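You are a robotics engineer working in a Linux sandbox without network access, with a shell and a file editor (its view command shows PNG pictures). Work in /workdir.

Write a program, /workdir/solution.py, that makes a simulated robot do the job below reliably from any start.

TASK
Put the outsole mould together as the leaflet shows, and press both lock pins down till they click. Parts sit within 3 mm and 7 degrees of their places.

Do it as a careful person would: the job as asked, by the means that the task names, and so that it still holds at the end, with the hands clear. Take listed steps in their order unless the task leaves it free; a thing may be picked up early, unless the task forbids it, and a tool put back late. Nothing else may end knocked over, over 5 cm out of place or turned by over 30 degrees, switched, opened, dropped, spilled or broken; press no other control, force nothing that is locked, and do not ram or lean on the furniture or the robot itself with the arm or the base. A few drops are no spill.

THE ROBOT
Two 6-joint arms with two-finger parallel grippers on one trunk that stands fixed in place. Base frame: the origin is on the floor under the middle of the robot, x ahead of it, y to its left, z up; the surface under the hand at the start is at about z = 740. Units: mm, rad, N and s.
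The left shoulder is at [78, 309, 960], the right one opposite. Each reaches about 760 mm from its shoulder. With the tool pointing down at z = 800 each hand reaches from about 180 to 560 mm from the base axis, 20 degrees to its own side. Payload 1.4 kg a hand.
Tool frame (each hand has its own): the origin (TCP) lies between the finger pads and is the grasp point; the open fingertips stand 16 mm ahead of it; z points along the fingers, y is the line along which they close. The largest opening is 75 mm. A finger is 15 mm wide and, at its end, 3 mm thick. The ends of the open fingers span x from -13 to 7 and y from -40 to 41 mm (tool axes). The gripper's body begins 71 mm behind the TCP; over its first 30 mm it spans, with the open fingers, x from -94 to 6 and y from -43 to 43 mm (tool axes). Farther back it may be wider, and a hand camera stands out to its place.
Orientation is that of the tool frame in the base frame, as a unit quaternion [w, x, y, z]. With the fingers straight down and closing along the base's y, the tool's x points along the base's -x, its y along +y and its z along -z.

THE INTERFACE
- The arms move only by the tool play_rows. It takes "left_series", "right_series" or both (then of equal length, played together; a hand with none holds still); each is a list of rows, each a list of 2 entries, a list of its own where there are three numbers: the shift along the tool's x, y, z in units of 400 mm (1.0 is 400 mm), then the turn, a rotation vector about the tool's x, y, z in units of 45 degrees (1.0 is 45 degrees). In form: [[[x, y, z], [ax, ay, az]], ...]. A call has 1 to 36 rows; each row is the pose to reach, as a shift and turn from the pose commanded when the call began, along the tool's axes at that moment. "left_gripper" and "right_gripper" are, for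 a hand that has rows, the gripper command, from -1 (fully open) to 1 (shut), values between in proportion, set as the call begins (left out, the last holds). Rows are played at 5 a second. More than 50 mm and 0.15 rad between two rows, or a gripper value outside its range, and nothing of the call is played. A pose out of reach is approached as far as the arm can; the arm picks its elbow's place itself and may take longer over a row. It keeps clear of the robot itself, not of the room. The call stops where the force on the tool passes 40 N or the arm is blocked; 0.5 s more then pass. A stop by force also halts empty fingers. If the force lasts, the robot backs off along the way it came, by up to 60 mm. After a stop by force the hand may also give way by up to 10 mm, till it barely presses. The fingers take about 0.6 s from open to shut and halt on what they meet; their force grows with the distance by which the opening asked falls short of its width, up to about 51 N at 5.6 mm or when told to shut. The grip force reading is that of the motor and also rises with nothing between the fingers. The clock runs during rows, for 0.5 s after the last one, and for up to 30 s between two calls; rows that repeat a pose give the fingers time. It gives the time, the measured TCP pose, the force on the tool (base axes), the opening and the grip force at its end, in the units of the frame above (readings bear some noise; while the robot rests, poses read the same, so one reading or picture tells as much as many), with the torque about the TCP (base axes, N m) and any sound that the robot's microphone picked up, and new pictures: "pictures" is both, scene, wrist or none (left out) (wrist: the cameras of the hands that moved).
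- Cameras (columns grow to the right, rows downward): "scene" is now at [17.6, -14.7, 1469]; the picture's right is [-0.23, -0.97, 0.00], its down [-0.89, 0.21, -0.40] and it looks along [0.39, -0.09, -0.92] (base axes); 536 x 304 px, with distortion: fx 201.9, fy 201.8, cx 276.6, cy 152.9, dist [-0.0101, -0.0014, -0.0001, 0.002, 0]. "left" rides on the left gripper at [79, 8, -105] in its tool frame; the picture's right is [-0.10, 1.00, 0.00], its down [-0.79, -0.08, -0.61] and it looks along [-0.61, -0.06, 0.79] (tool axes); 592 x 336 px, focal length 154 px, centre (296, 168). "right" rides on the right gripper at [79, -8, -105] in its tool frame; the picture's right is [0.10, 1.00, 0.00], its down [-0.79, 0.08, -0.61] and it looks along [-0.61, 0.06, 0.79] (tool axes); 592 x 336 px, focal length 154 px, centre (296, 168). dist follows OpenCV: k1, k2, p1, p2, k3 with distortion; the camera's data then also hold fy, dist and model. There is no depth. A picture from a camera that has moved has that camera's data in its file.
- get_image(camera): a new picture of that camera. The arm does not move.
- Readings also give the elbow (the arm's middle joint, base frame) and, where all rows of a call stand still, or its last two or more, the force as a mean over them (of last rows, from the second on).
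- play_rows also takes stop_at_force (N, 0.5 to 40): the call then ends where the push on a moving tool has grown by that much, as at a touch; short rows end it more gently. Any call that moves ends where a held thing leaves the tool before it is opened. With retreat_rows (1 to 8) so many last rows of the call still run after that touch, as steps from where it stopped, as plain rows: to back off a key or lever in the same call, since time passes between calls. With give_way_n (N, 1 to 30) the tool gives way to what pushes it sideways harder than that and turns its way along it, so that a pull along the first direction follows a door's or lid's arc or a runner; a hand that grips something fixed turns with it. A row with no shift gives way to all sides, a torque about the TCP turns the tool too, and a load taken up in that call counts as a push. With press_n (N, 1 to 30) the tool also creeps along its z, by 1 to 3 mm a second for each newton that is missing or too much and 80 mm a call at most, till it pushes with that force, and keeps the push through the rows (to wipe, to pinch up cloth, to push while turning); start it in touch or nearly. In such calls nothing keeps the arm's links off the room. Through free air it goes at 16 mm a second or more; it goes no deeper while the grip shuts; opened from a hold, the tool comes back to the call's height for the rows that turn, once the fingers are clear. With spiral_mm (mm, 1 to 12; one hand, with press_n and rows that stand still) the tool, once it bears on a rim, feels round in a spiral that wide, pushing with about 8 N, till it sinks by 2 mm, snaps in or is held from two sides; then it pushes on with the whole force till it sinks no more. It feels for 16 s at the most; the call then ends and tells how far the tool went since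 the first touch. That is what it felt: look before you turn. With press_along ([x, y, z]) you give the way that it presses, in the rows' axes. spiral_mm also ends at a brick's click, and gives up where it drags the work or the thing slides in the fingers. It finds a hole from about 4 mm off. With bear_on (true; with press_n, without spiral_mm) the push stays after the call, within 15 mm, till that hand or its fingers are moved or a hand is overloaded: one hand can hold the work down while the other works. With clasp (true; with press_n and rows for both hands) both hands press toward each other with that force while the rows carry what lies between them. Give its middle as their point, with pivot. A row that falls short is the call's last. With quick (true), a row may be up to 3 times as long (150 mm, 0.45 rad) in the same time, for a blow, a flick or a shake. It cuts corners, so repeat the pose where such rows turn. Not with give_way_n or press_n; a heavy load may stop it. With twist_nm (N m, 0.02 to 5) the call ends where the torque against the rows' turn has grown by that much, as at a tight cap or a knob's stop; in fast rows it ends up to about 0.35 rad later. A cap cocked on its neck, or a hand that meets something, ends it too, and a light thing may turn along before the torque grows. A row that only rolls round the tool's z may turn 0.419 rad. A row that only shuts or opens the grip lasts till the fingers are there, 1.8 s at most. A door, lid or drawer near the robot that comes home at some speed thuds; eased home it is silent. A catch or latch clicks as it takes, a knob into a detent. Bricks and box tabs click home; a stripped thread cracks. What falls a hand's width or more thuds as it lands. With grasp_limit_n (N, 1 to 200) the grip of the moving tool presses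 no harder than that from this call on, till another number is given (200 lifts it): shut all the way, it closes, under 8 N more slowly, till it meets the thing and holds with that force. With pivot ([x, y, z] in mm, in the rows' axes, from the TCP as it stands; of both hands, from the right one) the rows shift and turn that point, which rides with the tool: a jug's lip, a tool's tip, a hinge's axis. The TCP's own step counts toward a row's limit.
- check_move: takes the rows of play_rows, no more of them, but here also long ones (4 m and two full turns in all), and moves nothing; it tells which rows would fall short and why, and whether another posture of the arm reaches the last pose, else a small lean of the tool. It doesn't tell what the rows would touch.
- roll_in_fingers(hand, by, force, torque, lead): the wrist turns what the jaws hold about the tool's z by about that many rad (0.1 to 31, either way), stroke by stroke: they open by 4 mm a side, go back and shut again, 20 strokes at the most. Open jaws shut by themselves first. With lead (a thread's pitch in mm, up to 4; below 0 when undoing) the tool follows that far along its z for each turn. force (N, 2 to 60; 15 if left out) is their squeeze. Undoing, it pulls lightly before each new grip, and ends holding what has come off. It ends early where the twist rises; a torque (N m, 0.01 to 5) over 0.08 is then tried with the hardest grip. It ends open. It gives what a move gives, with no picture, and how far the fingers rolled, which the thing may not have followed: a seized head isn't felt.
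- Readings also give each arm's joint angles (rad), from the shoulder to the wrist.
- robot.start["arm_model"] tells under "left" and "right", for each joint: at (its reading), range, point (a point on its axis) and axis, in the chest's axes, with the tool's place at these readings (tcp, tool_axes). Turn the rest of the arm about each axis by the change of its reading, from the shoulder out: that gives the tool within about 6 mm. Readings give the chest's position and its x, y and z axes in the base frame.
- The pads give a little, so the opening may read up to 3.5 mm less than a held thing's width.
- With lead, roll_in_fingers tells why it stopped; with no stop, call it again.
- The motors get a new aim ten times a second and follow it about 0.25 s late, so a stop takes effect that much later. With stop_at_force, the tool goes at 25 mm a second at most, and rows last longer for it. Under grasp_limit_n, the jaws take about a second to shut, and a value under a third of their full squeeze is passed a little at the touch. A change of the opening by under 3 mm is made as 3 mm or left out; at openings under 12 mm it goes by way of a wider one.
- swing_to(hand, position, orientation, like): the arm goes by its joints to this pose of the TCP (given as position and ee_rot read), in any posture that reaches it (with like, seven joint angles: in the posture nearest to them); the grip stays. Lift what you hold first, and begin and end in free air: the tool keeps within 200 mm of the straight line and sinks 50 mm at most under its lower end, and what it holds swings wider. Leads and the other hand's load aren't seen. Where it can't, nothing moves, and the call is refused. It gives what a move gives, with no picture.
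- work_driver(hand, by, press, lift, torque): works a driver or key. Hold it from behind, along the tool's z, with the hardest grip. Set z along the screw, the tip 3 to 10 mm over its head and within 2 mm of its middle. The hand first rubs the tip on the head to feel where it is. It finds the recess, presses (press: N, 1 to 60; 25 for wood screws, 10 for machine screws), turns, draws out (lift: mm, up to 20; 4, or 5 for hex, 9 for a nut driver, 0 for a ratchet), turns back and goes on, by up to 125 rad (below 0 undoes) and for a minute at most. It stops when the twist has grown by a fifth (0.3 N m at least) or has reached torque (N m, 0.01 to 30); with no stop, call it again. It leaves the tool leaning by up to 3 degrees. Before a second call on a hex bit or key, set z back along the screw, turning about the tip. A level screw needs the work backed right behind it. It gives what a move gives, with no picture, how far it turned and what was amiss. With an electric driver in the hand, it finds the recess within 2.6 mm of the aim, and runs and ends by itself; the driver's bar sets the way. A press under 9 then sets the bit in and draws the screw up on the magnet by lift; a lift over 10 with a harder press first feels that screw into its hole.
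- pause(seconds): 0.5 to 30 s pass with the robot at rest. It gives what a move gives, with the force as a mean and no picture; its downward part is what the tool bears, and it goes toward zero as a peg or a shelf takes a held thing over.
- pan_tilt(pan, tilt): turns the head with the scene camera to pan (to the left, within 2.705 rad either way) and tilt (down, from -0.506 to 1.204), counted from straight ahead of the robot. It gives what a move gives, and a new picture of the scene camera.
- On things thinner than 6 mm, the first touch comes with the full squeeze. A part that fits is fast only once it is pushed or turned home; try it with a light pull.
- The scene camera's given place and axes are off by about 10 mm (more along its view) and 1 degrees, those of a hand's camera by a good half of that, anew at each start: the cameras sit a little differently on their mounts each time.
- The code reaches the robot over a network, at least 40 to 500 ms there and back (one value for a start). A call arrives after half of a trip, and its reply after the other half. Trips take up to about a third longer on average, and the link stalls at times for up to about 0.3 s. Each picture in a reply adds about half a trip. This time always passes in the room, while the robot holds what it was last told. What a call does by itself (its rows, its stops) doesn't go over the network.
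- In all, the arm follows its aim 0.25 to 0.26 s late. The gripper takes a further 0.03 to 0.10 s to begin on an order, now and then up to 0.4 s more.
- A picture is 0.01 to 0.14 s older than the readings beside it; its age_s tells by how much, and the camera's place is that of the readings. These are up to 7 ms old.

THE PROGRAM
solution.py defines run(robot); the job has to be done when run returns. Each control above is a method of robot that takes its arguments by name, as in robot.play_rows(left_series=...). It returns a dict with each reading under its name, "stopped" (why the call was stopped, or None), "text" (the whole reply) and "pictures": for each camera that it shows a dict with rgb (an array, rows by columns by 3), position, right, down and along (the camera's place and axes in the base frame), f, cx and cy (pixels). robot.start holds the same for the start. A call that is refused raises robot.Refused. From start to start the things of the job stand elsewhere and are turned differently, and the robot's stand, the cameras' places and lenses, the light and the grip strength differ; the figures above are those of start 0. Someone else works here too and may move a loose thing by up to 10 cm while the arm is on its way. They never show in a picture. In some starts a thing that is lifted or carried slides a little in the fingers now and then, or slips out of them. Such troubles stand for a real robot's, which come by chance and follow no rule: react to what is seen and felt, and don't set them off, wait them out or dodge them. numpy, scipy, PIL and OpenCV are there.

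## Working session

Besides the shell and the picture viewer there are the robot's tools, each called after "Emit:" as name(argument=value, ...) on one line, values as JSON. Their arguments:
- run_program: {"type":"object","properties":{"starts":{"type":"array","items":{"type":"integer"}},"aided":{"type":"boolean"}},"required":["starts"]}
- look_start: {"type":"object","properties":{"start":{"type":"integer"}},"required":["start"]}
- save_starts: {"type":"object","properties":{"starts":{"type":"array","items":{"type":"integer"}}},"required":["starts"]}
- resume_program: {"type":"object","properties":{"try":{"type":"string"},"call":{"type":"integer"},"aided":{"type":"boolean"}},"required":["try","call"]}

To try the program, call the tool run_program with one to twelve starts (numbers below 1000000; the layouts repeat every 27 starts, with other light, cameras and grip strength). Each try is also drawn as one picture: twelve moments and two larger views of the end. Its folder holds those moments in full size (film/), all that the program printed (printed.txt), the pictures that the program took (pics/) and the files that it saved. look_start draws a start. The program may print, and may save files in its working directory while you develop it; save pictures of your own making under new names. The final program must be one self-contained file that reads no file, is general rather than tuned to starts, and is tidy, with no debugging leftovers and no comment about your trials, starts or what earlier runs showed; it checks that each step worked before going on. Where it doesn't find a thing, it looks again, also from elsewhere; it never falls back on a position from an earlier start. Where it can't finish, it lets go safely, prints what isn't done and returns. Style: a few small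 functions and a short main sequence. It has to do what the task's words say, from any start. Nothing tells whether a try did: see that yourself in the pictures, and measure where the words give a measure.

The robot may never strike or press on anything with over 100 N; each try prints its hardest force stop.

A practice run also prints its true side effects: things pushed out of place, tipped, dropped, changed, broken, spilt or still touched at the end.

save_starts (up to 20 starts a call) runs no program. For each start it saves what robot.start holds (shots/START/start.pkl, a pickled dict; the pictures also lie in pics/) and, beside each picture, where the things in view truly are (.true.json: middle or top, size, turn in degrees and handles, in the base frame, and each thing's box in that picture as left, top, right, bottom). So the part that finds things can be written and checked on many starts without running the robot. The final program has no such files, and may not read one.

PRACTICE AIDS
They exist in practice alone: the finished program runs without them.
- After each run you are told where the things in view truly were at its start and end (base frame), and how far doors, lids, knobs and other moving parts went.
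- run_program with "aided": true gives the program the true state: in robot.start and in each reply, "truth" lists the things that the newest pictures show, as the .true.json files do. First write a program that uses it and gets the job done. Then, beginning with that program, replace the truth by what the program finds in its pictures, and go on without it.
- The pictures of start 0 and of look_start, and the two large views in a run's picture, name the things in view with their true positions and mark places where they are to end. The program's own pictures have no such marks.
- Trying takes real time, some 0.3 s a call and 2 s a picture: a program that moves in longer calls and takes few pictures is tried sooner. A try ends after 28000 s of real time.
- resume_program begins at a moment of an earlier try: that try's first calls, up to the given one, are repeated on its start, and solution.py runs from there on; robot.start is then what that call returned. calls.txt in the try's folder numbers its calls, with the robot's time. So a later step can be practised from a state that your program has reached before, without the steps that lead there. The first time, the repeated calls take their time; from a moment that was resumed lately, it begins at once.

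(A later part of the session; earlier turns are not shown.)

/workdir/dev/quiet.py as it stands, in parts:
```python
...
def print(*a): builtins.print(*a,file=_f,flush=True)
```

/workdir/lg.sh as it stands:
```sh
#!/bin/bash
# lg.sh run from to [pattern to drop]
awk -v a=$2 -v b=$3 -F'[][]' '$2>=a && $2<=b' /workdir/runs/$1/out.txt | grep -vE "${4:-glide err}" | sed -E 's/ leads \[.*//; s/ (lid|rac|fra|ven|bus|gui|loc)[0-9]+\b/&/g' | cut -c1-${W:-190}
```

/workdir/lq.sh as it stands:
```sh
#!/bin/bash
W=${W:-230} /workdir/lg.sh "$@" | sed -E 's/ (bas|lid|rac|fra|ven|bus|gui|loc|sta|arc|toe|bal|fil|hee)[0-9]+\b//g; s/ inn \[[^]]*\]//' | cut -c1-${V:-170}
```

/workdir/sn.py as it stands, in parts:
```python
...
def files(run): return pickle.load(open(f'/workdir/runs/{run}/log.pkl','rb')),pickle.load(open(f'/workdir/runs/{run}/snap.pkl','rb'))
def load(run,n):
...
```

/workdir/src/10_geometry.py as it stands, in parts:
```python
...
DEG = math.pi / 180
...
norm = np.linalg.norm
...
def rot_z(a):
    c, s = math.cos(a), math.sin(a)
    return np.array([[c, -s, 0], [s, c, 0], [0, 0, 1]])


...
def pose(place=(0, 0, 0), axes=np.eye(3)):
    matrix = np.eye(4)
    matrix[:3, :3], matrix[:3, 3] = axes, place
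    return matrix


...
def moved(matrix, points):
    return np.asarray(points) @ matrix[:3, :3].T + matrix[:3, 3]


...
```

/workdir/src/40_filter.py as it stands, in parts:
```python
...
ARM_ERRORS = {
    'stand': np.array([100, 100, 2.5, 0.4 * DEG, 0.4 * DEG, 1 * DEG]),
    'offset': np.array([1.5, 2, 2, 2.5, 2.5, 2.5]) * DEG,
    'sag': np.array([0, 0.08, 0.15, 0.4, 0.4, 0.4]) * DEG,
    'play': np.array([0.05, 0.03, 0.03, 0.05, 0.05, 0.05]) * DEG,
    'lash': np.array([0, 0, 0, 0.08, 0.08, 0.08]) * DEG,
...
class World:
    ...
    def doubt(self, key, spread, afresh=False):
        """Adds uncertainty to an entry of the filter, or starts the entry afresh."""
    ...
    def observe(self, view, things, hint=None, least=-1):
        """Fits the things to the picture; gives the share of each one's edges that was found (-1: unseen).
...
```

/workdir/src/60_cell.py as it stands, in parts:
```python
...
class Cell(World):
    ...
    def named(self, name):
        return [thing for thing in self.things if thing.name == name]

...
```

```bash
cd /workdir; python3 tl.py 075_start14 683 690 'vent|lock|lid|frame|guide|bush' | cut -c1-330; echo; python3 tl.py 074_start14 880 886 'vent|lock|lid|frame|guide|bush' | cut -c1-330; echo; python3 tl.py 076_start14 57 61 'vent|lock|lid|frame|guide|bush' | cut -c1-330; echo;  python3 tl.py 076_start14 81 85 'vent|lock|lid|frame|guide|bush' | cut -c1-330; echo;  python3 tl.py 077_start14 306 312 'vent|lock|lid|frame|guide|bush' | cut -c1-330; echo; python3 tl.py 060_start2 246 251 'vent|lock|lid|frame|guide|bush' | cut -c1-330;
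```

```text
683 play_ r 1 F(0,0,-0)   fra(0,-1,39)y0t0 lid(0,-1,65)y0t0 gui(-94,0,40)y-34t1 ven(58,-2,60)y-44t0 gui(94,-1,40)y-40t2 ven(-67,-1,60)y-74t0 bus(-36,-1,63)y-75t0 loc(119,-1,80)y-67t0 loc(-379,-101,10)y39t90
684 play_ r 2 F(-0,1,2)   fra(0,-1,39)y0t0 lid(0,-1,65)y0t0 gui(-94,0,40)y-34t1 ven(58,-2,60)y-44t0 gui(94,-1,40)y-40t2 ven(-67,-1,60)y-74t0 bus(-36,-1,63)y-75t0 loc(119,-1,77)y-67t1 loc(-379,-101,10)y39t90
685 play_ r 2 F(3,-6,2)   fra(0,-1,39)y0t0 lid(0,-1,65)y0t0 gui(-94,0,40)y-34t1 ven(58,-1,60)y-44t0 gui(94,-1,40)y-40t2 ven(-67,-1,60)y-74t0 bus(-36,-1,63)y-75t0 loc(119,-1,76)y-67t1 loc(-379,-101,10)y39t90
686 play_ r 2 F(1,-3,1) thud  fra(-1,0,39)y0t0 lid(-1,0,65)y0t0 gui(-95,0,40)y-34t1 ven(360,-81,16)y168t68 gui(93,1,40)y-39t3 ven(-21,-161,7)y229t73 bus(-37,1,63)y-73t0 loc(118,0,74)y-67t3 loc(-379,-101,10)y39t90
687 play_ r 2 F(-1,-0,2)   fra(0,-1,39)y0t0 lid(0,0,65)y0t0 gui(-94,0,40)y-33t0 ven(547,-45,-342)y266t111 gui(94,0,40)y-38t0 ven(-18,-160,7)y-14t90 bus(-36,0,63)y-75t0 loc(119,0,73)y-68t1 loc(-379,-101,10)y39t90
688 play_ r 2 F(0,-1,3) thud  fra(0,-1,39)y0t0 lid(0,0,65)y0t0 gui(-94,0,40)y-33t0 ven(654,328,-718)y182t73 gui(94,0,40)y-38t0 ven(-18,-160,7)y-14t90 bus(-36,0,63)y-75t0 loc(119,-1,73)y-68t1 loc(-379,-101,10)y39t90
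689 play_ r 2 F(1,-4,0)   fra(0,-1,39)y0t0 lid(0,0,65)y0t0 gui(-94,0,40)y-33t0 ven(670,355,-733)y147t90 gui(94,0,40)y-38t0 ven(-18,-160,7)y-14t90 bus(-36,0,63)y-75t0 loc(119,0,73)y-68t1 loc(-379,-101,10)y39t90
690 play_ r 2 F(-0,-1,3)   fra(0,-1,39)y0t0 lid(0,0,65)y0t0 gui(-94,0,40)y-33t0 ven(670,355,-733)y147t90 gui(94,0,40)y-38t0 ven(-18,-160,7)y-14t90 bus(-36,0,63)y-75t0 loc(119,0,73)y-68t1 loc(-379,-101,10)y39t90

880 play_ l 2 F(-1,-4,0)   fra(0,-1,39)y0t0 lid(0,-2,65)y0t0 gui(-94,-1,40)y-34t1 ven(58,-1,60)y-44t0 gui(94,0,40)y-34t0 ven(-67,-2,60)y-74t0 bus(-36,-2,63)y-76t0 loc(119,-1,72)y-72t2 loc(-119,-2,78)y235t1
881 play_ l 2 F(-2,-3,1)   fra(0,-1,39)y0t0 lid(0,-2,65)y0t0 gui(-94,-1,40)y-34t1 ven(58,-1,60)y-44t0 gui(94,0,40)y-34t0 ven(-67,-2,60)y-74t0 bus(-36,-2,63)y-76t0 loc(119,-1,72)y-72t2 loc(-119,-1,76)y236t1
882 play_ l 2 F(-2,-2,1)   fra(0,-1,39)y0t0 lid(0,-2,65)y0t0 gui(-94,-1,40)y-34t1 ven(58,-1,60)y-44t0 gui(94,0,40)y-34t0 ven(-67,-2,60)y-74t0 bus(-36,-2,63)y-76t0 loc(119,-1,72)y-72t2 loc(-119,-1,74)y236t1
883 swing l 0 F(1,0,1)   fra(0,-1,39)y0t0 lid(0,-2,65)y0t0 gui(-94,-1,40)y-34t1 ven(58,-1,60)y-44t0 gui(94,0,40)y-34t0 ven(-67,-2,60)y-74t0 bus(-36,-2,63)y-76t0 loc(119,-1,72)y-72t2 loc(-119,-1,74)y236t1
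884 play_ l 5 F(-1,0,0)   fra(0,-1,39)y0t0 lid(0,-1,65)y0t0 gui(-94,0,40)y-34t0 ven(59,22,65)y1t90 gui(94,0,40)y-34t0 ven(-71,185,7)y81t90 bus(-36,0,63)y-76t0 loc(119,-2,72)y-73t4 loc(-119,-1,66)y236t3
885 play_ l 5 F(-0,-1,-2)   fra(0,-1,39)y0t0 lid(0,-1,65)y0t0 gui(-94,0,40)y-34t0 ven(59,22,65)y1t90 gui(94,0,40)y-34t0 ven(-71,185,7)y81t90 bus(-36,0,63)y-76t0 loc(119,-2,72)y-73t4 loc(-119,-1,66)y236t3
886 swing l 0 F(-0,-1,0)   fra(0,-1,39)y0t0 lid(0,-1,65)y0t0 gui(-94,0,40)y-34t0 ven(59,22,65)y1t90 gui(94,0,40)y-34t0 ven(-71,185,7)y81t90 bus(-36,0,63)y-76t0 loc(119,-2,72)y-73t4 loc(-119,-1,66)y236t3

57 play_ r 2 F(2,-1,4)   fra(-289,-103,39)y1t0 lid(-289,-103,65)y1t0 gui(-383,-104,40)y-34t1 ven(-231,-102,60)y-54t0 gui(-195,-102,40)y-33t3 ven(-355,-104,60)y-73t0 bus(-325,-103,63)y-74t0 loc(-169,-102,77)y-68t2 loc(-668,-204,10)y39t90
58 play_ r 2 F(1,-3,2)   fra(-289,-103,39)y1t0 lid(-289,-103,65)y1t0 gui(-383,-104,40)y-34t1 ven(-231,-102,60)y-54t0 gui(-195,-102,40)y-33t3 ven(-355,-104,60)y-73t0 bus(-325,-103,63)y-74t0 loc(-169,-102,77)y-68t2 loc(-668,-204,10)y39t90
59 play_ r 2 F(2,-4,0)   fra(-289,-104,39)y0t0 lid(-289,-105,65)y0t0 gui(-383,-104,40)y-33t3 ven(-231,-101,63)y-53t26 gui(-195,-103,40)y-33t1 ven(-355,-104,60)y-78t0 bus(-325,-104,63)y-75t0 loc(-170,-103,73)y-69t1 loc(-668,-204,10)y39t90
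60 play_ r 2 F(-2,5,-2)   fra(-289,-104,39)y0t0 lid(-289,-105,65)y0t0 gui(-383,-104,40)y-33t3 ven(-231,-101,63)y-53t26 gui(-195,-103,40)y-33t1 ven(-355,-104,60)y-78t0 bus(-325,-104,63)y-75t0 loc(-170,-103,73)y-69t1 loc(-668,-204,10)y39t90
61 play_ r 2 F(-3,5,-2)   fra(-289,-104,39)y0t0 lid(-289,-105,65)y0t0 gui(-383,-104,40)y-33t3 ven(-231,-101,63)y-53t26 gui(-195,-103,40)y-33t1 ven(-355,-104,60)y-78t0 bus(-325,-104,63)y-75t0 loc(-170,-103,73)y-69t1 loc(-668,-204,10)y39t90

81 play_ r 1 F(-0,1,-1)   fra(-289,-104,39)y0t0 lid(-289,-104,65)y0t0 gui(-383,-103,40)y-33t1 ven(-370,77,7)y-6t90 gui(-195,-103,40)y-33t0 ven(-355,-104,60)y-78t0 bus(-325,-104,63)y-74t0 loc(-169,-103,81)y-69t1 loc(-668,-204,10)y39t90
82 play_ r 6 F(-4,1,-2)   fra(-288,-104,39)y0t0 lid(-287,-104,65)y0t0 gui(-382,-103,40)y-33t3 ven(-370,77,7)y-6t90 gui(-194,-103,40)y-33t3 ven(-353,-104,60)y-78t0 bus(-323,-103,63)y-74t0 loc(-167,-103,80)y-69t1 loc(-668,-204,10)y39t90
83 play_ r 10 F(-0,0,2)   fra(-289,-104,39)y0t0 lid(-289,-104,65)y0t0 gui(-383,-103,40)y-34t0 ven(-370,77,7)y-6t90 gui(-195,-103,40)y-33t0 ven(-368,-104,64)y270t90 bus(-325,-103,63)y-75t0 loc(-169,-104,73)y-68t2 loc(-668,-204,10)y39t90
84 swing r 0 F(-1,3,1)   fra(-289,-104,39)y0t0 lid(-289,-104,65)y0t0 gui(-383,-103,40)y-34t0 ven(-370,77,7)y-6t90 gui(-195,-103,40)y-33t0 ven(-368,-104,64)y270t90 bus(-325,-103,63)y-75t0 loc(-169,-104,73)y-68t2 loc(-668,-204,10)y39t90
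85 play_ r 2 F(2,-4,1)   fra(-289,-104,39)y0t0 lid(-289,-104,65)y0t0 gui(-383,-103,40)y-34t0 ven(-370,77,7)y-6t90 gui(-195,-103,40)y-33t0 ven(-368,-104,64)y270t90 bus(-325,-103,63)y-75t0 loc(-169,-104,73)y-68t2 loc(-668,-204,10)y39t90

306 play_ r 2 F(-0,0,-2)   fra(-288,-104,39)y0t0 lid(-287,-103,65)y0t0 gui(-382,-103,40)y-34t3 ven(-229,-103,60)y-44t0 gui(-194,-103,40)y-56t3 ven(-353,-103,60)y-74t0 bus(-323,-102,63)y-75t0 loc(-168,-103,78)y-71t1 loc(-668,-204,10)y39t90
307 swing r 0 F(-0,-0,1)   fra(-288,-104,39)y0t0 lid(-287,-103,65)y0t0 gui(-382,-103,40)y-34t3 ven(-229,-103,60)y-44t0 gui(-194,-103,40)y-56t3 ven(-353,-103,60)y-74t0 bus(-323,-102,63)y-75t0 loc(-168,-103,78)y-71t1 loc(-668,-204,10)y39t90
308 play_ r 2 F(1,-1,1)   fra(-288,-104,39)y0t0 lid(-287,-103,65)y0t0 gui(-382,-103,40)y-34t3 ven(-229,-103,60)y-44t0 gui(-194,-103,40)y-56t3 ven(-353,-103,60)y-74t0 bus(-323,-102,63)y-75t0 loc(-169,-103,74)y-71t1 loc(-668,-204,10)y39t90
309 play_ r 2 F(1,-4,1)   fra(-289,-104,39)y0t0 lid(-289,-103,65)y0t0 gui(-383,-103,40)y-33t0 ven(-244,-105,65)y266t90 gui(-195,-103,40)y-57t0 ven(-402,-155,40)y-45t147 bus(-325,-103,63)y-77t0 loc(-170,-103,71)y-70t1 loc(-668,-204,10)y39t90
310 play_ r 2 F(-1,4,-1)   fra(-289,-104,39)y0t0 lid(-289,-103,65)y0t0 gui(-383,-103,40)y-33t0 ven(-244,-105,65)y266t90 gui(-195,-103,40)y-57t0 ven(-419,-217,7)y256t90 bus(-325,-103,63)y-77t0 loc(-170,-103,71)y-70t1 loc(-668,-204,10)y39t90
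311 play_ r 2 F(-1,3,-1)   fra(-289,-104,39)y0t0 lid(-289,-103,65)y0t0 gui(-383,-103,40)y-33t0 ven(-244,-105,65)y266t90 gui(-195,-103,40)y-57t0 ven(-419,-220,7)y76t90 bus(-325,-103,63)y-77t0 loc(-170,-103,71)y-70t1 loc(-668,-204,10)y39t90
312 play_ r 2 F(-2,4,-1)   fra(-289,-104,39)y0t0 lid(-289,-103,65)y0t0 gui(-383,-103,40)y-33t0 ven(-244,-105,65)y266t90 gui(-195,-103,40)y-57t0 ven(-419,-220,7)y76t90 bus(-325,-103,63)y-77t0 loc(-170,-103,71)y-70t1 loc(-668,-204,10)y39t90

246 play_ l 2 F(0,0,2)   fra(-288,-104,39)y0t0 lid(-287,-104,65)y0t0 ven(-229,-103,60)y-60t0 gui(-194,-104,40)y-34t1 bus(-323,-103,63)y15t0 loc(-167,-104,78)y210t1 loc(-497,-289,10)y181t90
247 play_ l 2 F(-2,-2,2)   fra(-288,-104,39)y0t0 lid(-287,-104,65)y0t0 ven(-229,-103,60)y-60t0 gui(-194,-104,40)y-34t1 bus(-323,-103,63)y15t0 loc(-168,-104,77)y210t1 loc(-497,-289,10)y181t90
248 play_ l 2 F(-0,-2,1)   fra(-288,-105,39)y0t0 lid(-287,-104,65)y-1t0 ven(-229,-104,60)y-60t0 gui(-194,-104,40)y-34t1 bus(-323,-104,63)y14t0 loc(-168,-105,74)y210t1 loc(-497,-289,10)y181t90
249 play_ l 2 F(-1,-2,2)   fra(-288,-104,39)y0t0 lid(-287,-104,65)y0t0 ven(-263,-32,7)y136t90 gui(-194,-104,40)y-34t0 bus(-323,-103,63)y14t0 loc(-169,-104,73)y211t1 loc(-497,-289,10)y181t90
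250 swing l 0 F(0,0,0)   fra(-288,-104,39)y0t0 lid(-287,-104,65)y0t0 ven(-266,-28,7)y135t90 gui(-194,-104,40)y-34t0 bus(-323,-103,63)y14t0 loc(-169,-104,73)y211t1 loc(-497,-289,10)y181t90
251 play_ l 2 F(1,0,-3)   fra(-288,-104,39)y0t0 lid(-287,-104,65)y-1t0 ven(-266,-28,7)y135t90 gui(-194,-104,40)y-34t0 bus(-323,-103,63)y14t0 loc(-169,-105,82)y211t1 loc(-497,-289,10)y181t90
```

```bash
cd /workdir; V=260 ./lq.sh 075_start14 650 692; cat sn.py; cat t_bl.py | head -50; cat mont.py cr.py
```

```text
[650] look r [269. -211. 48.] q3 0.2 | lock pin [333.2 -208.1 40.5] up [-57.3 -1.8] yaw -99.2 err [0.9 -0.1 1.5]
[650] == slid [-1.9 0.1 2.9] [-0.1 -4.6 0. ] lock pin [333.3 -208.3 37.3] up [-57.1 -1.7] yaw -171.0 err [1.1 -0.2 0.6]
[650] == thread
[652] == watch [(array([14., -68., 155.]), 45, 266, 85, 60)]
[653] look l [14. -69. 155.] q3 0.5 | lock pin [116. -0.5 80.7] up [0.2 -1.2] yaw 119.5 err [-4.2 -0.1 -2.3]
[654] look r [122. -7. 146.] q3 0.1 | lock pin [119. 0.2 81.2] up [-0.4 -0.4] yaw 119.5 err [-1.5 1. -0.8]
[658]  creep 3 [0.6 -0.1 -0.3] lock pin [119.1 -0.7 63.6] up [0.1 -0.9] yaw 119.9 err [-1.2 2.8 0.6] V(58,-2,60)t0y-134 G(94,-0,40)t1 L(120,-4,64)t3 2.2,0.2,63 0.6,-0.1,63
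[659] look l [14. -69. 154.] q3 0.5 | lock pin [120.9 -3.9 63.4] up [-1.6 1.8] yaw 119.8 err [-0.2 1.1 0.3]
[660] look r [123. -9. 127.] q3 0.2 | lock pin [120.6 -5.1 61.8] up [-1.7 2.2] yaw 119.8 err [-0.6 0.1 -1.2]
[660] == slid [2.5 0.1 -2.7] [0.1 3.4 0.1] lock pin [120.6 -5.1 61.8] up [-1.7 2.2] yaw 119.8 err [-0.6 0.1 -1.2]
[664]  creep 3 [0.7 -0.1 -1.4] lock pin [118.9 -1.4 61.3] up [-0.2 -0.8] yaw 119.9 err [-0.5 0.2 -2.7] V(58,-2,60)t0y-134 G(94,-0,40)t1 L(119,-2,65)t1 0.7,-0.6,60 0.7,-0.1,62
[665] look l [14. -69. 153.] q3 0.5 | lock pin [118.5 -0.7 61.7] up [-0. -1.1] yaw 119.9 err [-0.8 0.7 -2.3]
[666] look r [122. -9. 127.] q3 0.2 | lock pin [118. -0.4 62.6] up [0.1 -1.2] yaw 119.9 err [-1.3 1. -1.4]
[666] == steered lock pin [118. -0.4 62.6] up [0.1 -1.2] yaw 119.9 err [-1.3 1. -1.4] V(58,-2,60)t0y-134 G(94,-0,40)t1 L(119,-2,65)t1 
[677]  creep 11 [-0.7 0.8 0.2] lock pin [117.5 -0.4 50.9] up [0.1 -1. ] yaw 120.0 err [-1.7 0.1 -0.1] V(58,-2,60)t0y-134 G(94,-1,40)t2 L(119,-1,52)t0 0.0,-0.7,59 -1.2,1.8,59 0.5,-1.1,55 -0.3,0.2,53 -0.1,0.2,50 -0.3,0.1,52F0.5 -0.0
[681]  creep 3 [-0.2 0.8 -0.4] lock pin [118.6 0.3 48.3] up [0. -0.9] yaw 120.0 err [-0.7 0.8 -0.7] V(58,-2,60)t0y-134 G(94,-1,40)t2 L(119,-1,50)t0 0.3,-1.2,47 -0.2,0.8,49
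[682] look l [14. -70. 152.] q3 0.5 | lock pin [118.8 -0. 48.3] up [-0.1 -0.7] yaw 119.9 err [-0.5 0.6 -0.7]
[683] look r [123. -8. 112.] q3 0.3 | lock pin [118.6 -0.5 48.1] up [-0.1 -0.6] yaw 119.9 err [-0.8 0.2 -0.9]
[683] == steered lock pin [118.6 -0.5 48.1] up [-0.1 -0.6] yaw 119.9 err [-0.8 0.2 -0.9] V(58,-2,60)t0y-134 G(94,-1,40)t2 L(119,-1,50)t0 
[686] SOUND heard: thud
[688] SOUND heard: thud
from core import *
import core,functools
class Fake:
    Refused=Exception
    def __init__(s,st): s.start=st
@functools.lru_cache(2)
def files(run): return pickle.load(open(f'/workdir/runs/{run}/log.pkl','rb')),pickle.load(open(f'/workdir/runs/{run}/snap.pkl','rb'))
def load(run,n):
    (st,L),S=files(run); S=S[n]; c=[x for x in (globals().get('Fitter'),globals().get('Cell')) if x][0](Fake(st)); A={a.name:a for a in c.arms}
    for t in list(c.things): c.remove(t)
    for name,where,h in S['things']:
        t=c.add(name,where.copy(),np.zeros(6)); t.holder=A.get(h)
        if h: A[h].load=t
    c.base=c.things[0]; c.covariance=np.float64(S['cov'])
    for h,d in S['arms'].items():
        A[h].__dict__.update({k:({kk:vv.copy() for kk,vv in v.items()} if k=='errors' else v) for k,v in d.items()}); A[h].aim=A[h].angles
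    a=A[S['arm']]; c.arm=a
    return c,a,View(a,L[n-1][2]['pictures'][a.name])
def ortho(v,M,z,w,h,res):
    u,t=np.meshgrid((np.arange(int(w*res))+.5)/res-w/2,-((np.arange(int(h*res))+.5)/res-h/2))
    P=moved(M,np.stack([u,t,np.full_like(u,z)],-1)); return np.clip(sampled(v.rgb,v.pixels(P))[...,::-1]*150/np.exp(v.arm.table_light),0,255).astype(np.uint8)
def crop(c,v,point,things,half=45,scale=6):
    im=drawview(c,v,[t for t in things if t.prisms[0].tone],scale); x,y=np.int32(v.pixels(np.array(point,float))*scale); im=np.pad(im,((half*scale,)*2,(half*scale,)*2,(0,0)))
    return im[y:y+2*half*scale,x:x+2*half*scale]
from sn import *
run=sys.argv[1]; hi=int(sys.argv[2]); tones=sys.argv[3].split(',')
S=files(run)[1]
for n in [k for k in sorted(S) if 22<k<hi]:
    c,a,v=load(run,n); c.look(a,v)
    print(n,np.round(v.camera[:3,3]),' | '.join(t+' '+' '.join(f'{ar}@{m[0]:.0f},{m[1]:.0f}' for ar,m in v.blobs(t,c.standing())) for t in tones))
print([(t.name,np.round(t.pose[:3,3]),round(heading(t.pose)/DEG)) for t in c.things if t.name=='leaflet'])
import sys, cv2, numpy as np
def mont(files, out, cols=2, scale=1.0, crop=None, label=True):
    ims=[]
    for f in files:
        im=cv2.imread(f) if isinstance(f,str) else f
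        if crop: im=im[crop[1]:crop[3],crop[0]:crop[2]]
        im=cv2.resize(im,None,fx=scale,fy=scale,interpolation=cv2.INTER_CUBIC)
        if label and isinstance(f,str): cv2.putText(im,f[-34:],(3,12),0,0.45,(0,255,255),1)
        ims.append(im)
    h=max(i.shape[0] for i in ims); w=max(i.shape[1] for i in ims)
    rows=(len(ims)+cols-1)//cols
    M=np.zeros((rows*h,cols*w,3),np.uint8)
    for k,i in enumerate(ims):
        M[k//cols*h:k//cols*h+i.shape[0],k%cols*w:k%cols*w+i.shape[1]]=i
    cv2.imwrite(out,M)
if __name__=='__main__':
    out=sys.argv[1]; cols=int(sys.argv[2]); scale=float(sys.argv[3]); a=sys.argv[4:]
    crop=None
    if ',' in a[0]: crop=[int(x) for x in a[0].split(',')]; a=a[1:]
    mont(a,out,cols,scale,crop)
# cr.py run name half scale n... : crops round a thing after the look
from sn import *
run,name,half,scale=sys.argv[1],sys.argv[2],int(sys.argv[3]),int(sys.argv[4]); ims=[]; S=files(run)[1]
for n in map(int,sys.argv[5:]):
    n=min(S,key=lambda k:abs(k-n)); c,a,v=load(run,n); c.look(a,v); t=min(c.named(name),key=lambda t:norm(moved(t.where(),t.middle)-a.tool()[:3,3]))
    v.rgb=(v.rgb/255)**.75*255/1.3
    im=crop(c,v,moved(t.where(),t.middle),[x for x in c.things if x.prisms[0].tone],half=half,scale=scale); cv2.putText(im,f'{n} {v.shares[t]:.2f}',(3,14),0,.5,(0,255,255)); ims.append(im)
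k=max(1,min(len(ims),1600//ims[0].shape[1])); ims+=[ims[0]*0]*(-len(ims)%k)
cv2.imwrite('v/a.png',np.vstack([np.hstack(ims[i:i+k]) for i in range(0,len(ims),k)]))
```

```bash
cd /workdir; ls runs/075_start14 | sed -n 1,400p | grep '^o' | tail -60 | tr '\n' ' '; python3 mont.py v/a.png 2 0.75 runs/075_start14/o0682.jpg runs/075_start14/o0683.jpg runs/075_start14/o0665.jpg runs/075_start14/o0666.jpg
```

```text
o0958.jpg o0962.jpg o0964.jpg o0973.jpg o0975.jpg o0978.jpg o0981.jpg o0986.jpg o0988.jpg o0990.jpg o0992.jpg o0994.jpg o0996.jpg o0998.jpg o1000.jpg o1003.jpg o1005.jpg o1007.jpg o1009.jpg o1012.jpg o1014.jpg o1016.jpg o1018.jpg o1020.jpg o1022.jpg o1024.jpg o1026.jpg o1028.jpg o1031.jpg o1033.jpg o1035.jpg o1037.jpg o1040.jpg o1042.jpg o1044.jpg o1046.jpg o1048.jpg o1050.jpg o1052.jpg o1054.jpg o1056.jpg o1059.jpg o1061.jpg o1063.jpg o1065.jpg o1068.jpg o1070.jpg o1072.jpg o1074.jpg o1076.jpg o1078.jpg o1080.jpg o1082.jpg o1084.jpg o1087.jpg o1089.jpg o1091.jpg o1093.jpg o1096.jpg out.txt 
```

View /workdir/v/a.png

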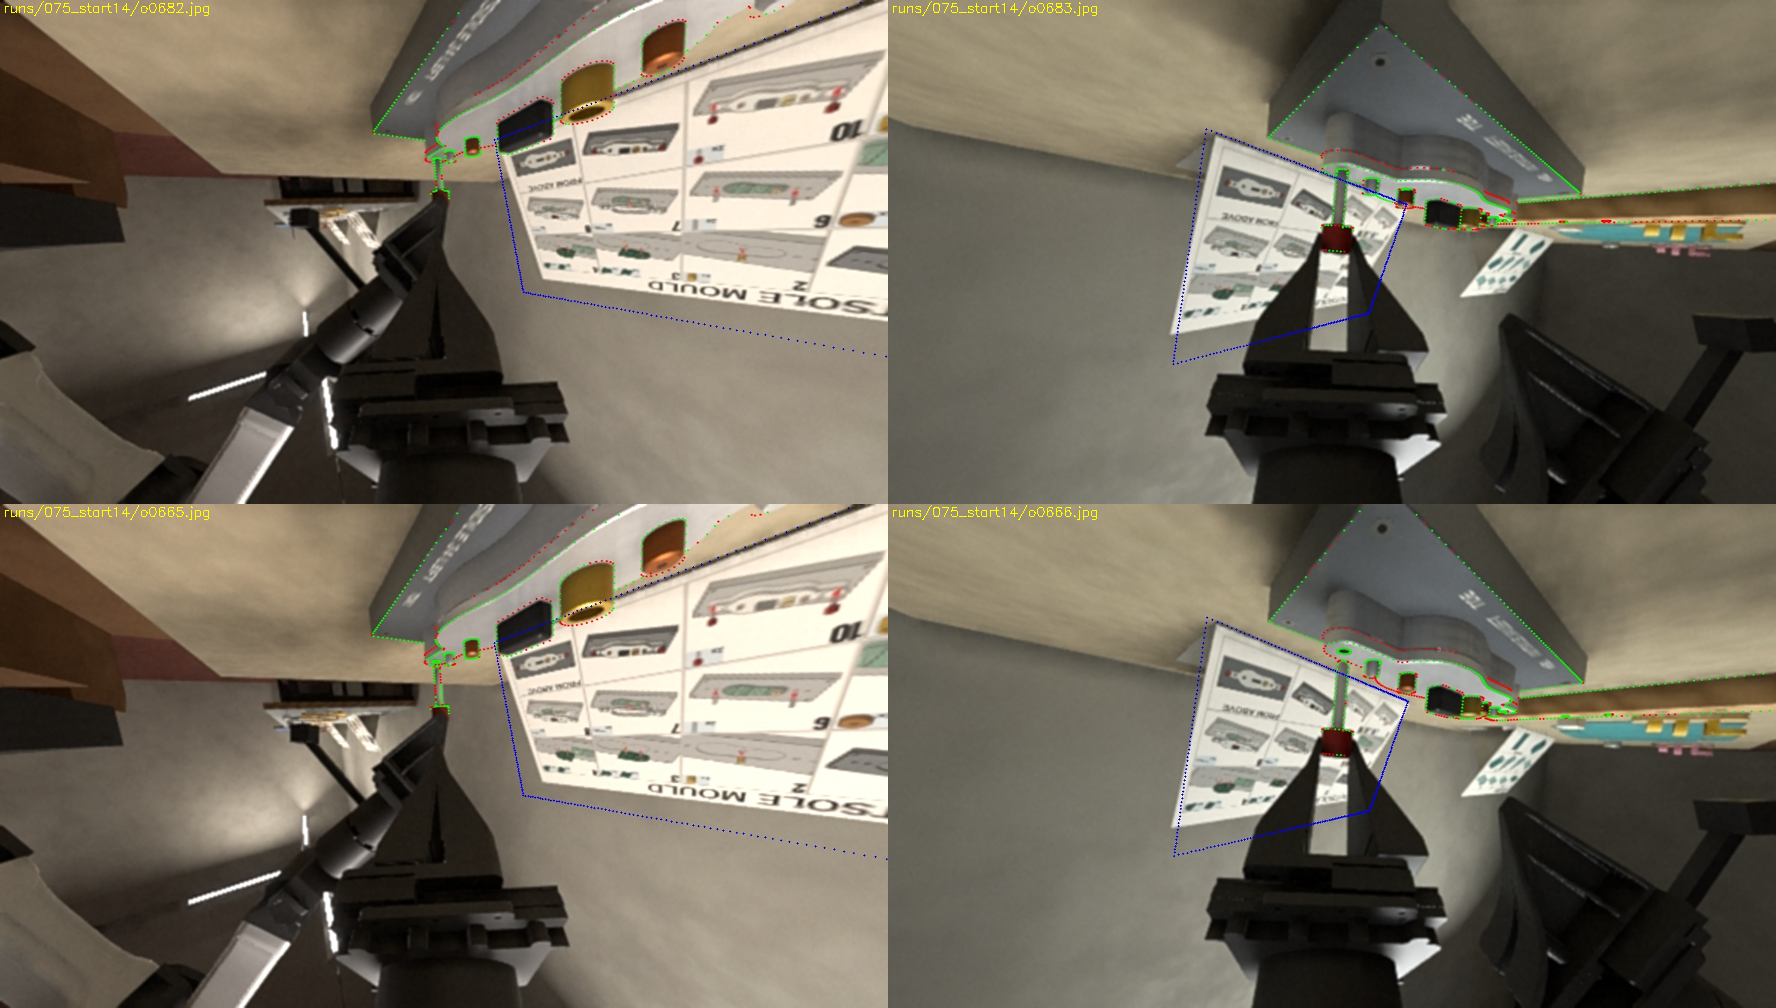

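```bash
cd /workdir; cat > t_lid.py <<'EOF'
import pickle,glob,re,numpy as np,os,sys
def th(o):
    t=o.get('truth') or []
    return t['things'] if isinstance(t,dict) else t
for d in sorted(glob.glob('runs/0[7-9]*')):
    if d[5:8]<sys.argv[1] or not os.path.exists(d+'/log.pkl'): continue
    st,L=pickle.load(open(d+'/log.pkl','rb'))
    ev=[]
    for l in open(d+'/out.txt'):
        m=re.match(r'\[(\d+)\] (.*)',l)
        if not m: continue
        n,t=int(m[1]),m[2]
        if re.match(r'===== (9|10|11|12|13|14) ',t): ev.append((n,'|'+t.split()[1]))
        if t.startswith('== steered lock'): ev.append((n,'s'))
        if t.startswith('== caught lock'): ev.append((n,'c'))
    out=''
    for n,e in ev:
        for k in range(n-1,max(n-8,0),-1):
            g=sorted([(x['centre'][1],x['tilt']) for x in th(L[k][2]) if x['name']=='guide pin'],reverse=True)
            if len(g)==2: break
        out+=f" {e}:"+''.join(str(min(int(x[1]),9)) for x in g)
    if out: print(d[5:],out)
EOF
python3 t_lid.py 072
```

```text
072_start16  |9:00 |10:10 |11:11 |12:11 |13:01 s:01 s:01 c:01 |14:01 s:01 s:01 c:01
073_start0  |9:00 |10:23 |11:23 |12:21 |13:31 s:31 s:31 c:31 |14:31 s:3 s:3 c:3
073_start17  |9:00 |10:10 |11:10 |12:10 |13:00
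073_start18  |9:20 |10:01 |11:00 |12:00 |13:00 s:0 s:0 c:0 |14:00 s:00 s:00 c:00
074_start14  |9:01 |10:11 |11:11 |12:11 |13:11 s:11 s:11 c:10 |14:10 s:10 s:10 c:10 |11:00 |12:00 |11:10
074_start15  |9:10 |10:11 |11:11 |12:11 |13:01 s:01 s:01 c:00 |14:00 s:00 s:00 c:00
074_start17  |9:11 |10:01 |11:01 |12:2 |13:02 s:2 s:1 c:0 |14:10 s:1 s:1 c:1
075_start10  |9:90 |10:91 |11:91 |12:91 |13:91 s:91 s:91 c:90 |14:90 s:9 s:9 c:9
075_start13  |9:21 |10:11 |11:11 |12:12
075_start14  |9:11 |10:21 |11:21 |12:21 |13:11 s:11 s:12 c:00 |14:00 s:00 s:10 c:00 |11:00 |12:01
075_start19  |9:00 |10:00 |11:00 |12:00 |13:00 s:00 s:00 c:00 |14:00 s:00 s:00 c:00
076_start14  s:11 s:12
077_start14  s:11 s:11
```

```bash
cd /workdir; cat core.py; cat > t_lid2.py <<'EOF'
from sn import *
def th(o):
    t=o.get('truth') or []
    return t['things'] if isinstance(t,dict) else t
for run in sys.argv[1:]:
    (st,L),S=files(run); C=pickle.load(open(f'runs/{run}/check.pkl','rb')); B=[v[1]['base'] for v in C.values()][-1]
    print('##',run)
    for n in sorted(S):
        if n<C[10][0]-3: continue
        if any(h for _,_,h in S[n]['things']): continue
        c,a,v=load(run,n); cam=v.camera[:3,3]
        if cam[2]<135 or norm(cam[:2])>190: continue
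        lid=c.named('lid')[0]; lid.pose=pose((0,0,50)); c.doubt(lid,np.array([2,2,.1,.001,.001,.02]),afresh=True)
        c.doubt((a,'wobble'),2*ARM_ERRORS['wobble'])
        sh,_=c.observe(v,[c.base,lid])
        h=moved(lid.pose,[(119,0,0),(-119,0,0)])[:,:2]-[(119,0),(-119,0)]
        P=c.covariance[c.slots[lid],c.slots[lid]]
        T=th(L[n-1][2]); q=lambda t:rot_z(90*DEG)@(t['centre']-B)
        tr=' '.join(f"{x['name'].split()[-1][:3] if 'pin' not in x['name'] else x['name'][:3]}({q(x)[0]:.0f},{q(x)[1]:.1f})"+(f"t{x['tilt']}" if 'guide' in x['name'] else '') for x in sorted(T,key=lambda x:-x['centre'][1]) if x['name'] in('mould lid','guide pin','air vent') and q(x)[2]>36 and abs(q(x)[1])<9)
        print(n,a.name[0],np.int32(cam),f'x {h[0,0]:5.2f} y- {h[1,1]:5.2f} y+ {h[0,1]:5.2f} sd',np.round(np.sqrt(np.diag(P)[[0,1,5]])*(1,1,119),2),np.round(sh,2),tr)
EOF
timeout 560 python3 t_lid2.py 075_start14 075_start19 073_start0 2>&1 | cut -c1-210
```

```text
import glob,pickle,sys,time
for f in sorted(glob.glob('/workdir/src/*.py')): exec(compile(open(f).read(),f,'exec'))
from mont import mont
np.set_printoptions(precision=2,suppress=True,linewidth=190)
def drawview(world,view,things,scale=2,gain=1.3,meas=False):
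    im=cv2.resize(np.clip(view.rgb[...,::-1]*gain,0,255).astype(np.uint8),None,fx=scale,fy=scale,interpolation=cv2.INTER_CUBIC)
    for t in things:
        rows,tones=world.visible_edges(view,t) if t else world.finger_edges(view)
        if not len(rows): continue
        px=view.pixels(rows[:,0]); r,n,o,c,s=world.measure(view,t,world.covariance,0)
        for (x,y),oo,cc in zip(px,o,c):
            cv2.circle(im,(int(((x+.5)*scale-.5)*16),int(((y+.5)*scale-.5)*16)),12,(0,255,0) if cc>.3 and abs(oo)<1 else (0,0,255),-1,cv2.LINE_AA,4)
    return im
def robot2world(B): return pose((0,0,-740),rot_z(90*DEG))@pose((-B[0],-B[1]-12,0))
## 075_start14
470 l [  -5 -135  155] x -0.26 y- -1.51 y+ -0.53 sd [0.46 0.43 0.41] [0.82 0.66] gui(-94,-1.0)t2 lid(0,-1.0) gui(94,-0.0)t1
473 l [ -75 -132  187] x  0.25 y- -1.02 y+ -0.69 sd [0.54 0.46 0.48] [0.89 0.59] gui(-94,-1.0)t2 lid(0,-1.0) gui(94,-0.0)t1
516 l [-158  -58  160] x -0.27 y- -0.35 y+  0.14 sd [0.64 0.42 0.42] [0.75 0.59] gui(-94,0.0)t2 lid(0,-1.0) gui(94,-0.0)t1
519 l [ -42 -123  144] x -0.17 y- -0.46 y+ -0.18 sd [0.46 0.45 0.52] [0.55 0.65] gui(-94,0.0)t2 lid(0,-1.0) gui(94,-0.0)t1
561 l [ -23 -121  135] x  0.29 y- -1.87 y+ -2.15 sd [0.96 0.49 0.55] [0.58 0.6 ] gui(-94,0.0)t2 lid(0,-1.0) ven(58,-2.0) gui(94,-0.0)t1
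564 r [129 -96 139] x -1.39 y- -1.62 y+ -1.14 sd [0.63 0.36 0.44] [0.95 0.63] gui(-94,0.0)t2 lid(0,-1.0) ven(58,-2.0) gui(94,-0.0)t1
607 l [-113  -98  154] x  0.55 y- -1.07 y+ -2.18 sd [0.59 0.36 0.4 ] [0.77 0.56] gui(-94,0.0)t1 ven(-67,-1.0) lid(0,-1.0) ven(58,-2.0) gui(94,-0.0)t1
705 r [ 133 -120  171] x -0.30 y-  0.37 y+ -0.22 sd [0.59 0.91 0.61] [0.89 0.51] gui(-94,0.0)t0 lid(0,-0.0) gui(94,-0.0)t0
813 l [-157 -106  188] x  0.48 y- -0.97 y+ -1.08 sd [0.65 0.38 0.42] [0.73 0.49] gui(-94,0.0)t0 lid(0,-1.0) gui(94,-0.0)t0
815 l [-90 -97 165] x  1.00 y- -0.93 y+ -1.26 sd [0.57 0.36 0.4 ] [0.8  0.52] gui(-94,0.0)t0 lid(0,-1.0) gui(94,-0.0)t0
817 l [ -29 -128  159] x  0.12 y- -1.00 y+ -0.41 sd [0.75 0.44 0.57] [0.77 0.48] gui(-94,0.0)t0 lid(0,-1.0) gui(94,-0.0)t0
820 r [131 -94 138] x -0.62 y- -1.28 y+ -0.56 sd [0.63 0.35 0.44] [0.94 0.66] gui(-94,0.0)t0 lid(0,-1.0) gui(94,-0.0)t0
829 l [-56 -65 142] x  0.47 y- -1.53 y+  0.48 sd [0.82 0.57 0.73] [0.83 0.5 ] lid(0,-1.0) gui(94,-0.0)t0
938 l [-113  -97  157] x  1.43 y- -0.78 y+ -1.88 sd [0.63 0.37 0.43] [0.75 0.47] gui(-94,0.0)t0 lid(1,-1.0) ven(59,-1.0) gui(94,-0.0)t1
940 l [  12 -131  161] x  1.71 y- -0.93 y+ -1.10 sd [0.66 0.38 0.43] [0.92 0.49] gui(-94,0.0)t0 lid(1,-1.0) ven(59,-1.0) gui(94,-0.0)t1
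942 l [-146  -71  156] x  1.14 y- -0.76 y+ -1.31 sd [0.66 0.39 0.44] [0.76 0.52] gui(-94,0.0)t0 lid(1,-1.0) ven(59,-1.0) gui(94,-0.0)t1
953 r [142 -77 158] x  0.96 y- -0.01 y+ -0.69 sd [1.18 0.42 0.63] [0.85 0.57] gui(-94,0.0)t0 lid(1,-1.0) ven(59,-1.0) gui(94,-0.0)t1
973 l [ -65 -130  184] x  1.17 y- -0.58 y+ -1.72 sd [0.5  0.38 0.39] [0.82 0.57] gui(-94,0.0)t0 lid(1,-1.0) ven(59,-1.0) gui(94,-0.0)t1
978 r [141 -74 157] x  1.20 y-  0.31 y+ -0.75 sd [1.15 0.41 0.61] [0.85 0.59] gui(-94,0.0)t0 lid(1,-1.0) ven(59,-1.0) gui(94,-0.0)t1
981 l [-113 -124  162] x  1.23 y- -0.58 y+ -1.65 sd [0.65 0.44 0.49] [0.75 0.57] gui(-94,0.0)t0 lid(1,-1.0) ven(59,-1.0) gui(94,-0.0)t1
1018 l [-166  -86  142] x  0.95 y- -0.67 y+ -1.32 sd [0.69 0.44 0.52] [0.76 0.53] gui(-94,0.0)t0 lid(1,-1.0) ven(59,-1.0) gui(94,-0.0)t1
1046 l [-167  -85  143] x  0.80 y- -0.67 y+ -1.16 sd [0.69 0.44 0.51] [0.71 0.55] gui(-94,0.0)t0 lid(1,-1.0) ven(59,-1.0) gui(94,-0.0)t1
1074 l [-166  -85  142] x  0.80 y- -0.64 y+ -1.45 sd [0.7  0.45 0.52] [0.71 0.54] gui(-94,0.0)t0 lid(1,-1.0) ven(59,-1.0) gui(94,-0.0)t1
## 075_start19
544 l [   0 -116  156] x -0.38 y- -0.45 y+ -0.19 sd [0.42 0.34 0.34] [0.82 0.71] gui(-94,0.0)t0 lid(0,-0.0) gui(94,-0.0)t0
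547 l [-108  -81  188] x -0.78 y- -0.03 y+ -0.12 sd [0.89 0.38 0.48] [0.91 0.71] gui(-94,0.0)t0 lid(0,-0.0) gui(94,-0.0)t0
581 l [-137  -51  166] x -0.20 y-  0.25 y+  0.28 sd [1.05 0.4  0.4 ] [0.89 0.58] gui(-94,0.0)t0 lid(0,-0.0) gui(94,-0.0)t0
584 l [-41 -90 167] x -0.27 y-  0.51 y+  0.68 sd [0.41 0.61 0.33] [0.92 0.66] gui(-94,0.0)t0 lid(0,-0.0) gui(94,-0.0)t0
621 l [  -9 -103  151] x -0.90 y-  0.05 y+ -0.36 sd [0.7  0.35 0.39] [0.92 0.56] gui(-94,0.0)t0 lid(0,-0.0) ven(57,-0.0) gui(94,-0.0)t0
624 r [121 -90 138] x -1.36 y- -0.61 y+ -0.00 sd [0.59 0.34 0.4 ] [0.97 0.69] gui(-94,0.0)t0 lid(0,-0.0) ven(57,-0.0) gui(94,-0.0)t0
666 l [-170  -54  161] x  0.15 y- -0.22 y+  0.41 sd [0.65 0.43 0.43] [0.95 0.55] gui(-94,0.0)t0 ven(-67,0.0) lid(0,-0.0) ven(57,-0.0) gui(94,-0.0)t0
669 l [-66 -89 158] x -0.23 y- -0.08 y+  0.32 sd [0.46 0.59 0.32] [0.81 0.59] gui(-94,0.0)t0 ven(-67,0.0) lid(0,-0.0) ven(57,-0.0) gui(94,-0.0)t0
761 l [ -91 -131  136] x -0.15 y- -2.20 y+ -0.02 sd [1.37 0.73 0.78] [0.88 0.73] gui(-94,0.0)t0 ven(-67,0.0) lid(0,-0.0) ven(57,-0.0) gui(94,-0.0)t0
765 r [129 -97 190] x -0.88 y- -0.51 y+  0.07 sd [0.55 0.32 0.39] [0.69 0.61] gui(-94,0.0)t0 ven(-67,0.0) lid(0,-0.0) ven(57,-0.0) gui(94,-0.0)t0
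831 l [-108  -91  189] x -0.16 y-  0.08 y+  0.22 sd [0.52 0.56 0.37] [0.79 0.6 ] gui(-94,0.0)t0 ven(-67,0.0) lid(0,-1.0) ven(57,-0.0) gui(94,-0.0)t0
833 l [-76 -83 168] x  0.20 y- -0.72 y+ -0.70 sd [0.54 0.3  0.34] [0.84 0.55] gui(-94,0.0)t0 ven(-67,0.0) lid(0,-1.0) ven(57,-0.0) gui(94,-0.0)t0
835 l [  40 -105  143] x  0.08 y- -0.41 y+  0.33 sd [0.56 0.51 0.38] [0.88 0.58] gui(-94,0.0)t0 ven(-67,0.0) lid(0,-1.0) ven(57,-0.0) gui(94,-0.0)t0
837 l [-132  -63  156] x  0.91 y- -0.76 y+ -0.03 sd [0.61 0.34 0.39] [0.9  0.53] gui(-94,0.0)t0 ven(-67,0.0) lid(0,-1.0) ven(57,-0.0) gui(94,-0.0)t0
863 l [-149  -99  205] x  0.49 y- -0.32 y+ -0.99 sd [0.66 0.39 0.44] [0.88 0.56] gui(-94,0.0)t0 ven(-66,0.0) lid(0,-1.0) ven(58,-0.0) gui(94,-0.0)t0
868 l [-148  -99  193] x  0.45 y- -0.47 y+ -1.04 sd [0.65 0.39 0.44] [0.84 0.53] gui(-94,0.0)t0 ven(-66,0.0) lid(0,-1.0) ven(58,-0.0) gui(94,-0.0)t0
881 l [-149 -100  197] x  0.45 y- -1.26 y+ -0.86 sd [0.72 0.4  0.51] [0.89 0.52] gui(-94,0.0)t0 ven(-66,-1.0) lid(0,-1.0) ven(58,-1.0) gui(94,-0.0)t0
883 l [-143  -18  149] x  0.67 y- -0.53 y+ -0.29 sd [1.18 0.35 0.59] [0.93 0.41] gui(-94,0.0)t0 ven(-66,-1.0) lid(0,-1.0) ven(58,-1.0) gui(94,-0.0)t0
885 l [-32 -55 142] x  0.27 y- -1.21 y+ -0.03 sd [0.68 0.4  0.63] [0.97 0.49] gui(-94,0.0)t0 ven(-66,-1.0) lid(0,-1.0) ven(58,-1.0) gui(94,-0.0)t0
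887 l [-61 -91 156] x  0.36 y- -0.56 y+  0.21 sd [0.52 0.69 0.4 ] [0.76 0.5 ] gui(-94,0.0)t0 ven(-66,-1.0) lid(0,-1.0) ven(58,-1.0) gui(94,-0.0)t0
## 073_start0
570 r [  11 -118  150] x  0.40 y- -1.85 y+ -2.32 sd [0.47 0.37 0.37] [0.75 0.65] gui(-94,-1.0)t2 lid(0,-2.0) gui(94,-1.0)t3
573 l [-148  -64  158] x  0.40 y- -0.90 y+ -1.41 sd [1.06 0.4  0.51] [0.95 0.69] gui(-94,-1.0)t2 lid(0,-2.0) gui(94,-1.0)t3
618 l [-133  -89  143] x  1.17 y- -1.71 y+ -2.78 sd [0.63 0.4  0.47] [0.92 0.68] gui(-94,-1.0)t2 lid(0,-2.0) gui(94,-1.0)t3
621 r [ -28 -106  141] x  0.14 y- -1.17 y+ -2.09 sd [0.43 0.7  0.38] [0.84 0.58] gui(-94,-1.0)t2 lid(0,-2.0) gui(94,-1.0)t3
664 r [ 51 -89 148] x  0.01 y- -1.22 y+ -0.65 sd [0.47 0.65 0.37] [0.89 0.48] gui(-94,-1.0)t2 lid(0,-2.0) ven(58,-1.0) gui(94,-0.0)t1
711 l [ -92 -107  137] x  0.52 y- -2.37 y+ -2.26 sd [0.54 0.35 0.39] [0.76 0.61] gui(-94,-1.0)t3 ven(-66,-2.0) lid(0,-2.0) ven(58,-1.0) gui(94,-0.0)t1
802 r [103 -87 182] x -0.05 y- -0.61 y+ -0.37 sd [0.6  0.64 0.42] [0.68 0.59] ven(-66,-2.0) lid(0,-2.0) ven(58,-1.0) gui(94,-0.0)t1
895 l [-128 -112  166] x  0.78 y- -0.94 y+ -1.97 sd [0.62 0.42 0.49] [0.84 0.58] gui(-94,0.0)t2 ven(-66,-1.0) lid(0,-1.0) ven(58,-1.0) gui(94,-0.0)t1
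898 r [ 90 -84 151] x -0.54 y- -1.22 y+ -1.31 sd [0.59 0.29 0.36] [0.85 0.53] gui(-94,0.0)t2 ven(-66,-1.0) lid(0,-1.0) ven(58,-1.0) gui(94,-0.0)t1
900 r [   3 -117  153] x  0.85 y- -1.16 y+ -1.67 sd [0.69 0.44 0.54] [0.93 0.51] gui(-94,0.0)t2 ven(-66,-1.0) lid(0,-1.0) ven(58,-1.0) gui(94,-0.0)t1
903 r [ 142 -110  196] x -0.45 y- -1.07 y+ -1.32 sd [0.65 0.4  0.43] [0.81 0.61] gui(-94,0.0)t2 ven(-66,-1.0) lid(0,-1.0) ven(58,-1.0) gui(94,-0.0)t1
908 r [ 144 -108  185] x -0.38 y- -1.19 y+ -1.36 sd [0.65 0.39 0.41] [0.86 0.65] gui(-94,0.0)t2 ven(-66,-1.0) lid(0,-1.0) ven(58,-1.0) gui(94,-0.0)t1
921 r [ 144 -109  190] x -0.35 y- -1.55 y+ -0.65 sd [0.68 0.39 0.44] [0.81 0.63] gui(-94,0.0)t2 ven(-66,-1.0) lid(0,-1.0) ven(58,-0.0) gui(94,-0.0)t0
945 r [ 17 -92 140] x  1.20 y- -1.60 y+ -0.95 sd [0.81 0.46 0.59] [0.9  0.39] gui(-94,0.0)t0 ven(-66,-1.0) lid(0,-1.0) ven(58,-0.0) gui(94,-0.0)t0
951 l [-135  -87  138] x  0.70 y- -0.84 y+ -2.33 sd [0.7  0.39 0.55] [0.9  0.61] gui(-94,0.0)t0 ven(-66,-1.0) lid(0,-1.0) ven(58,-0.0) gui(94,-0.0)t0
```

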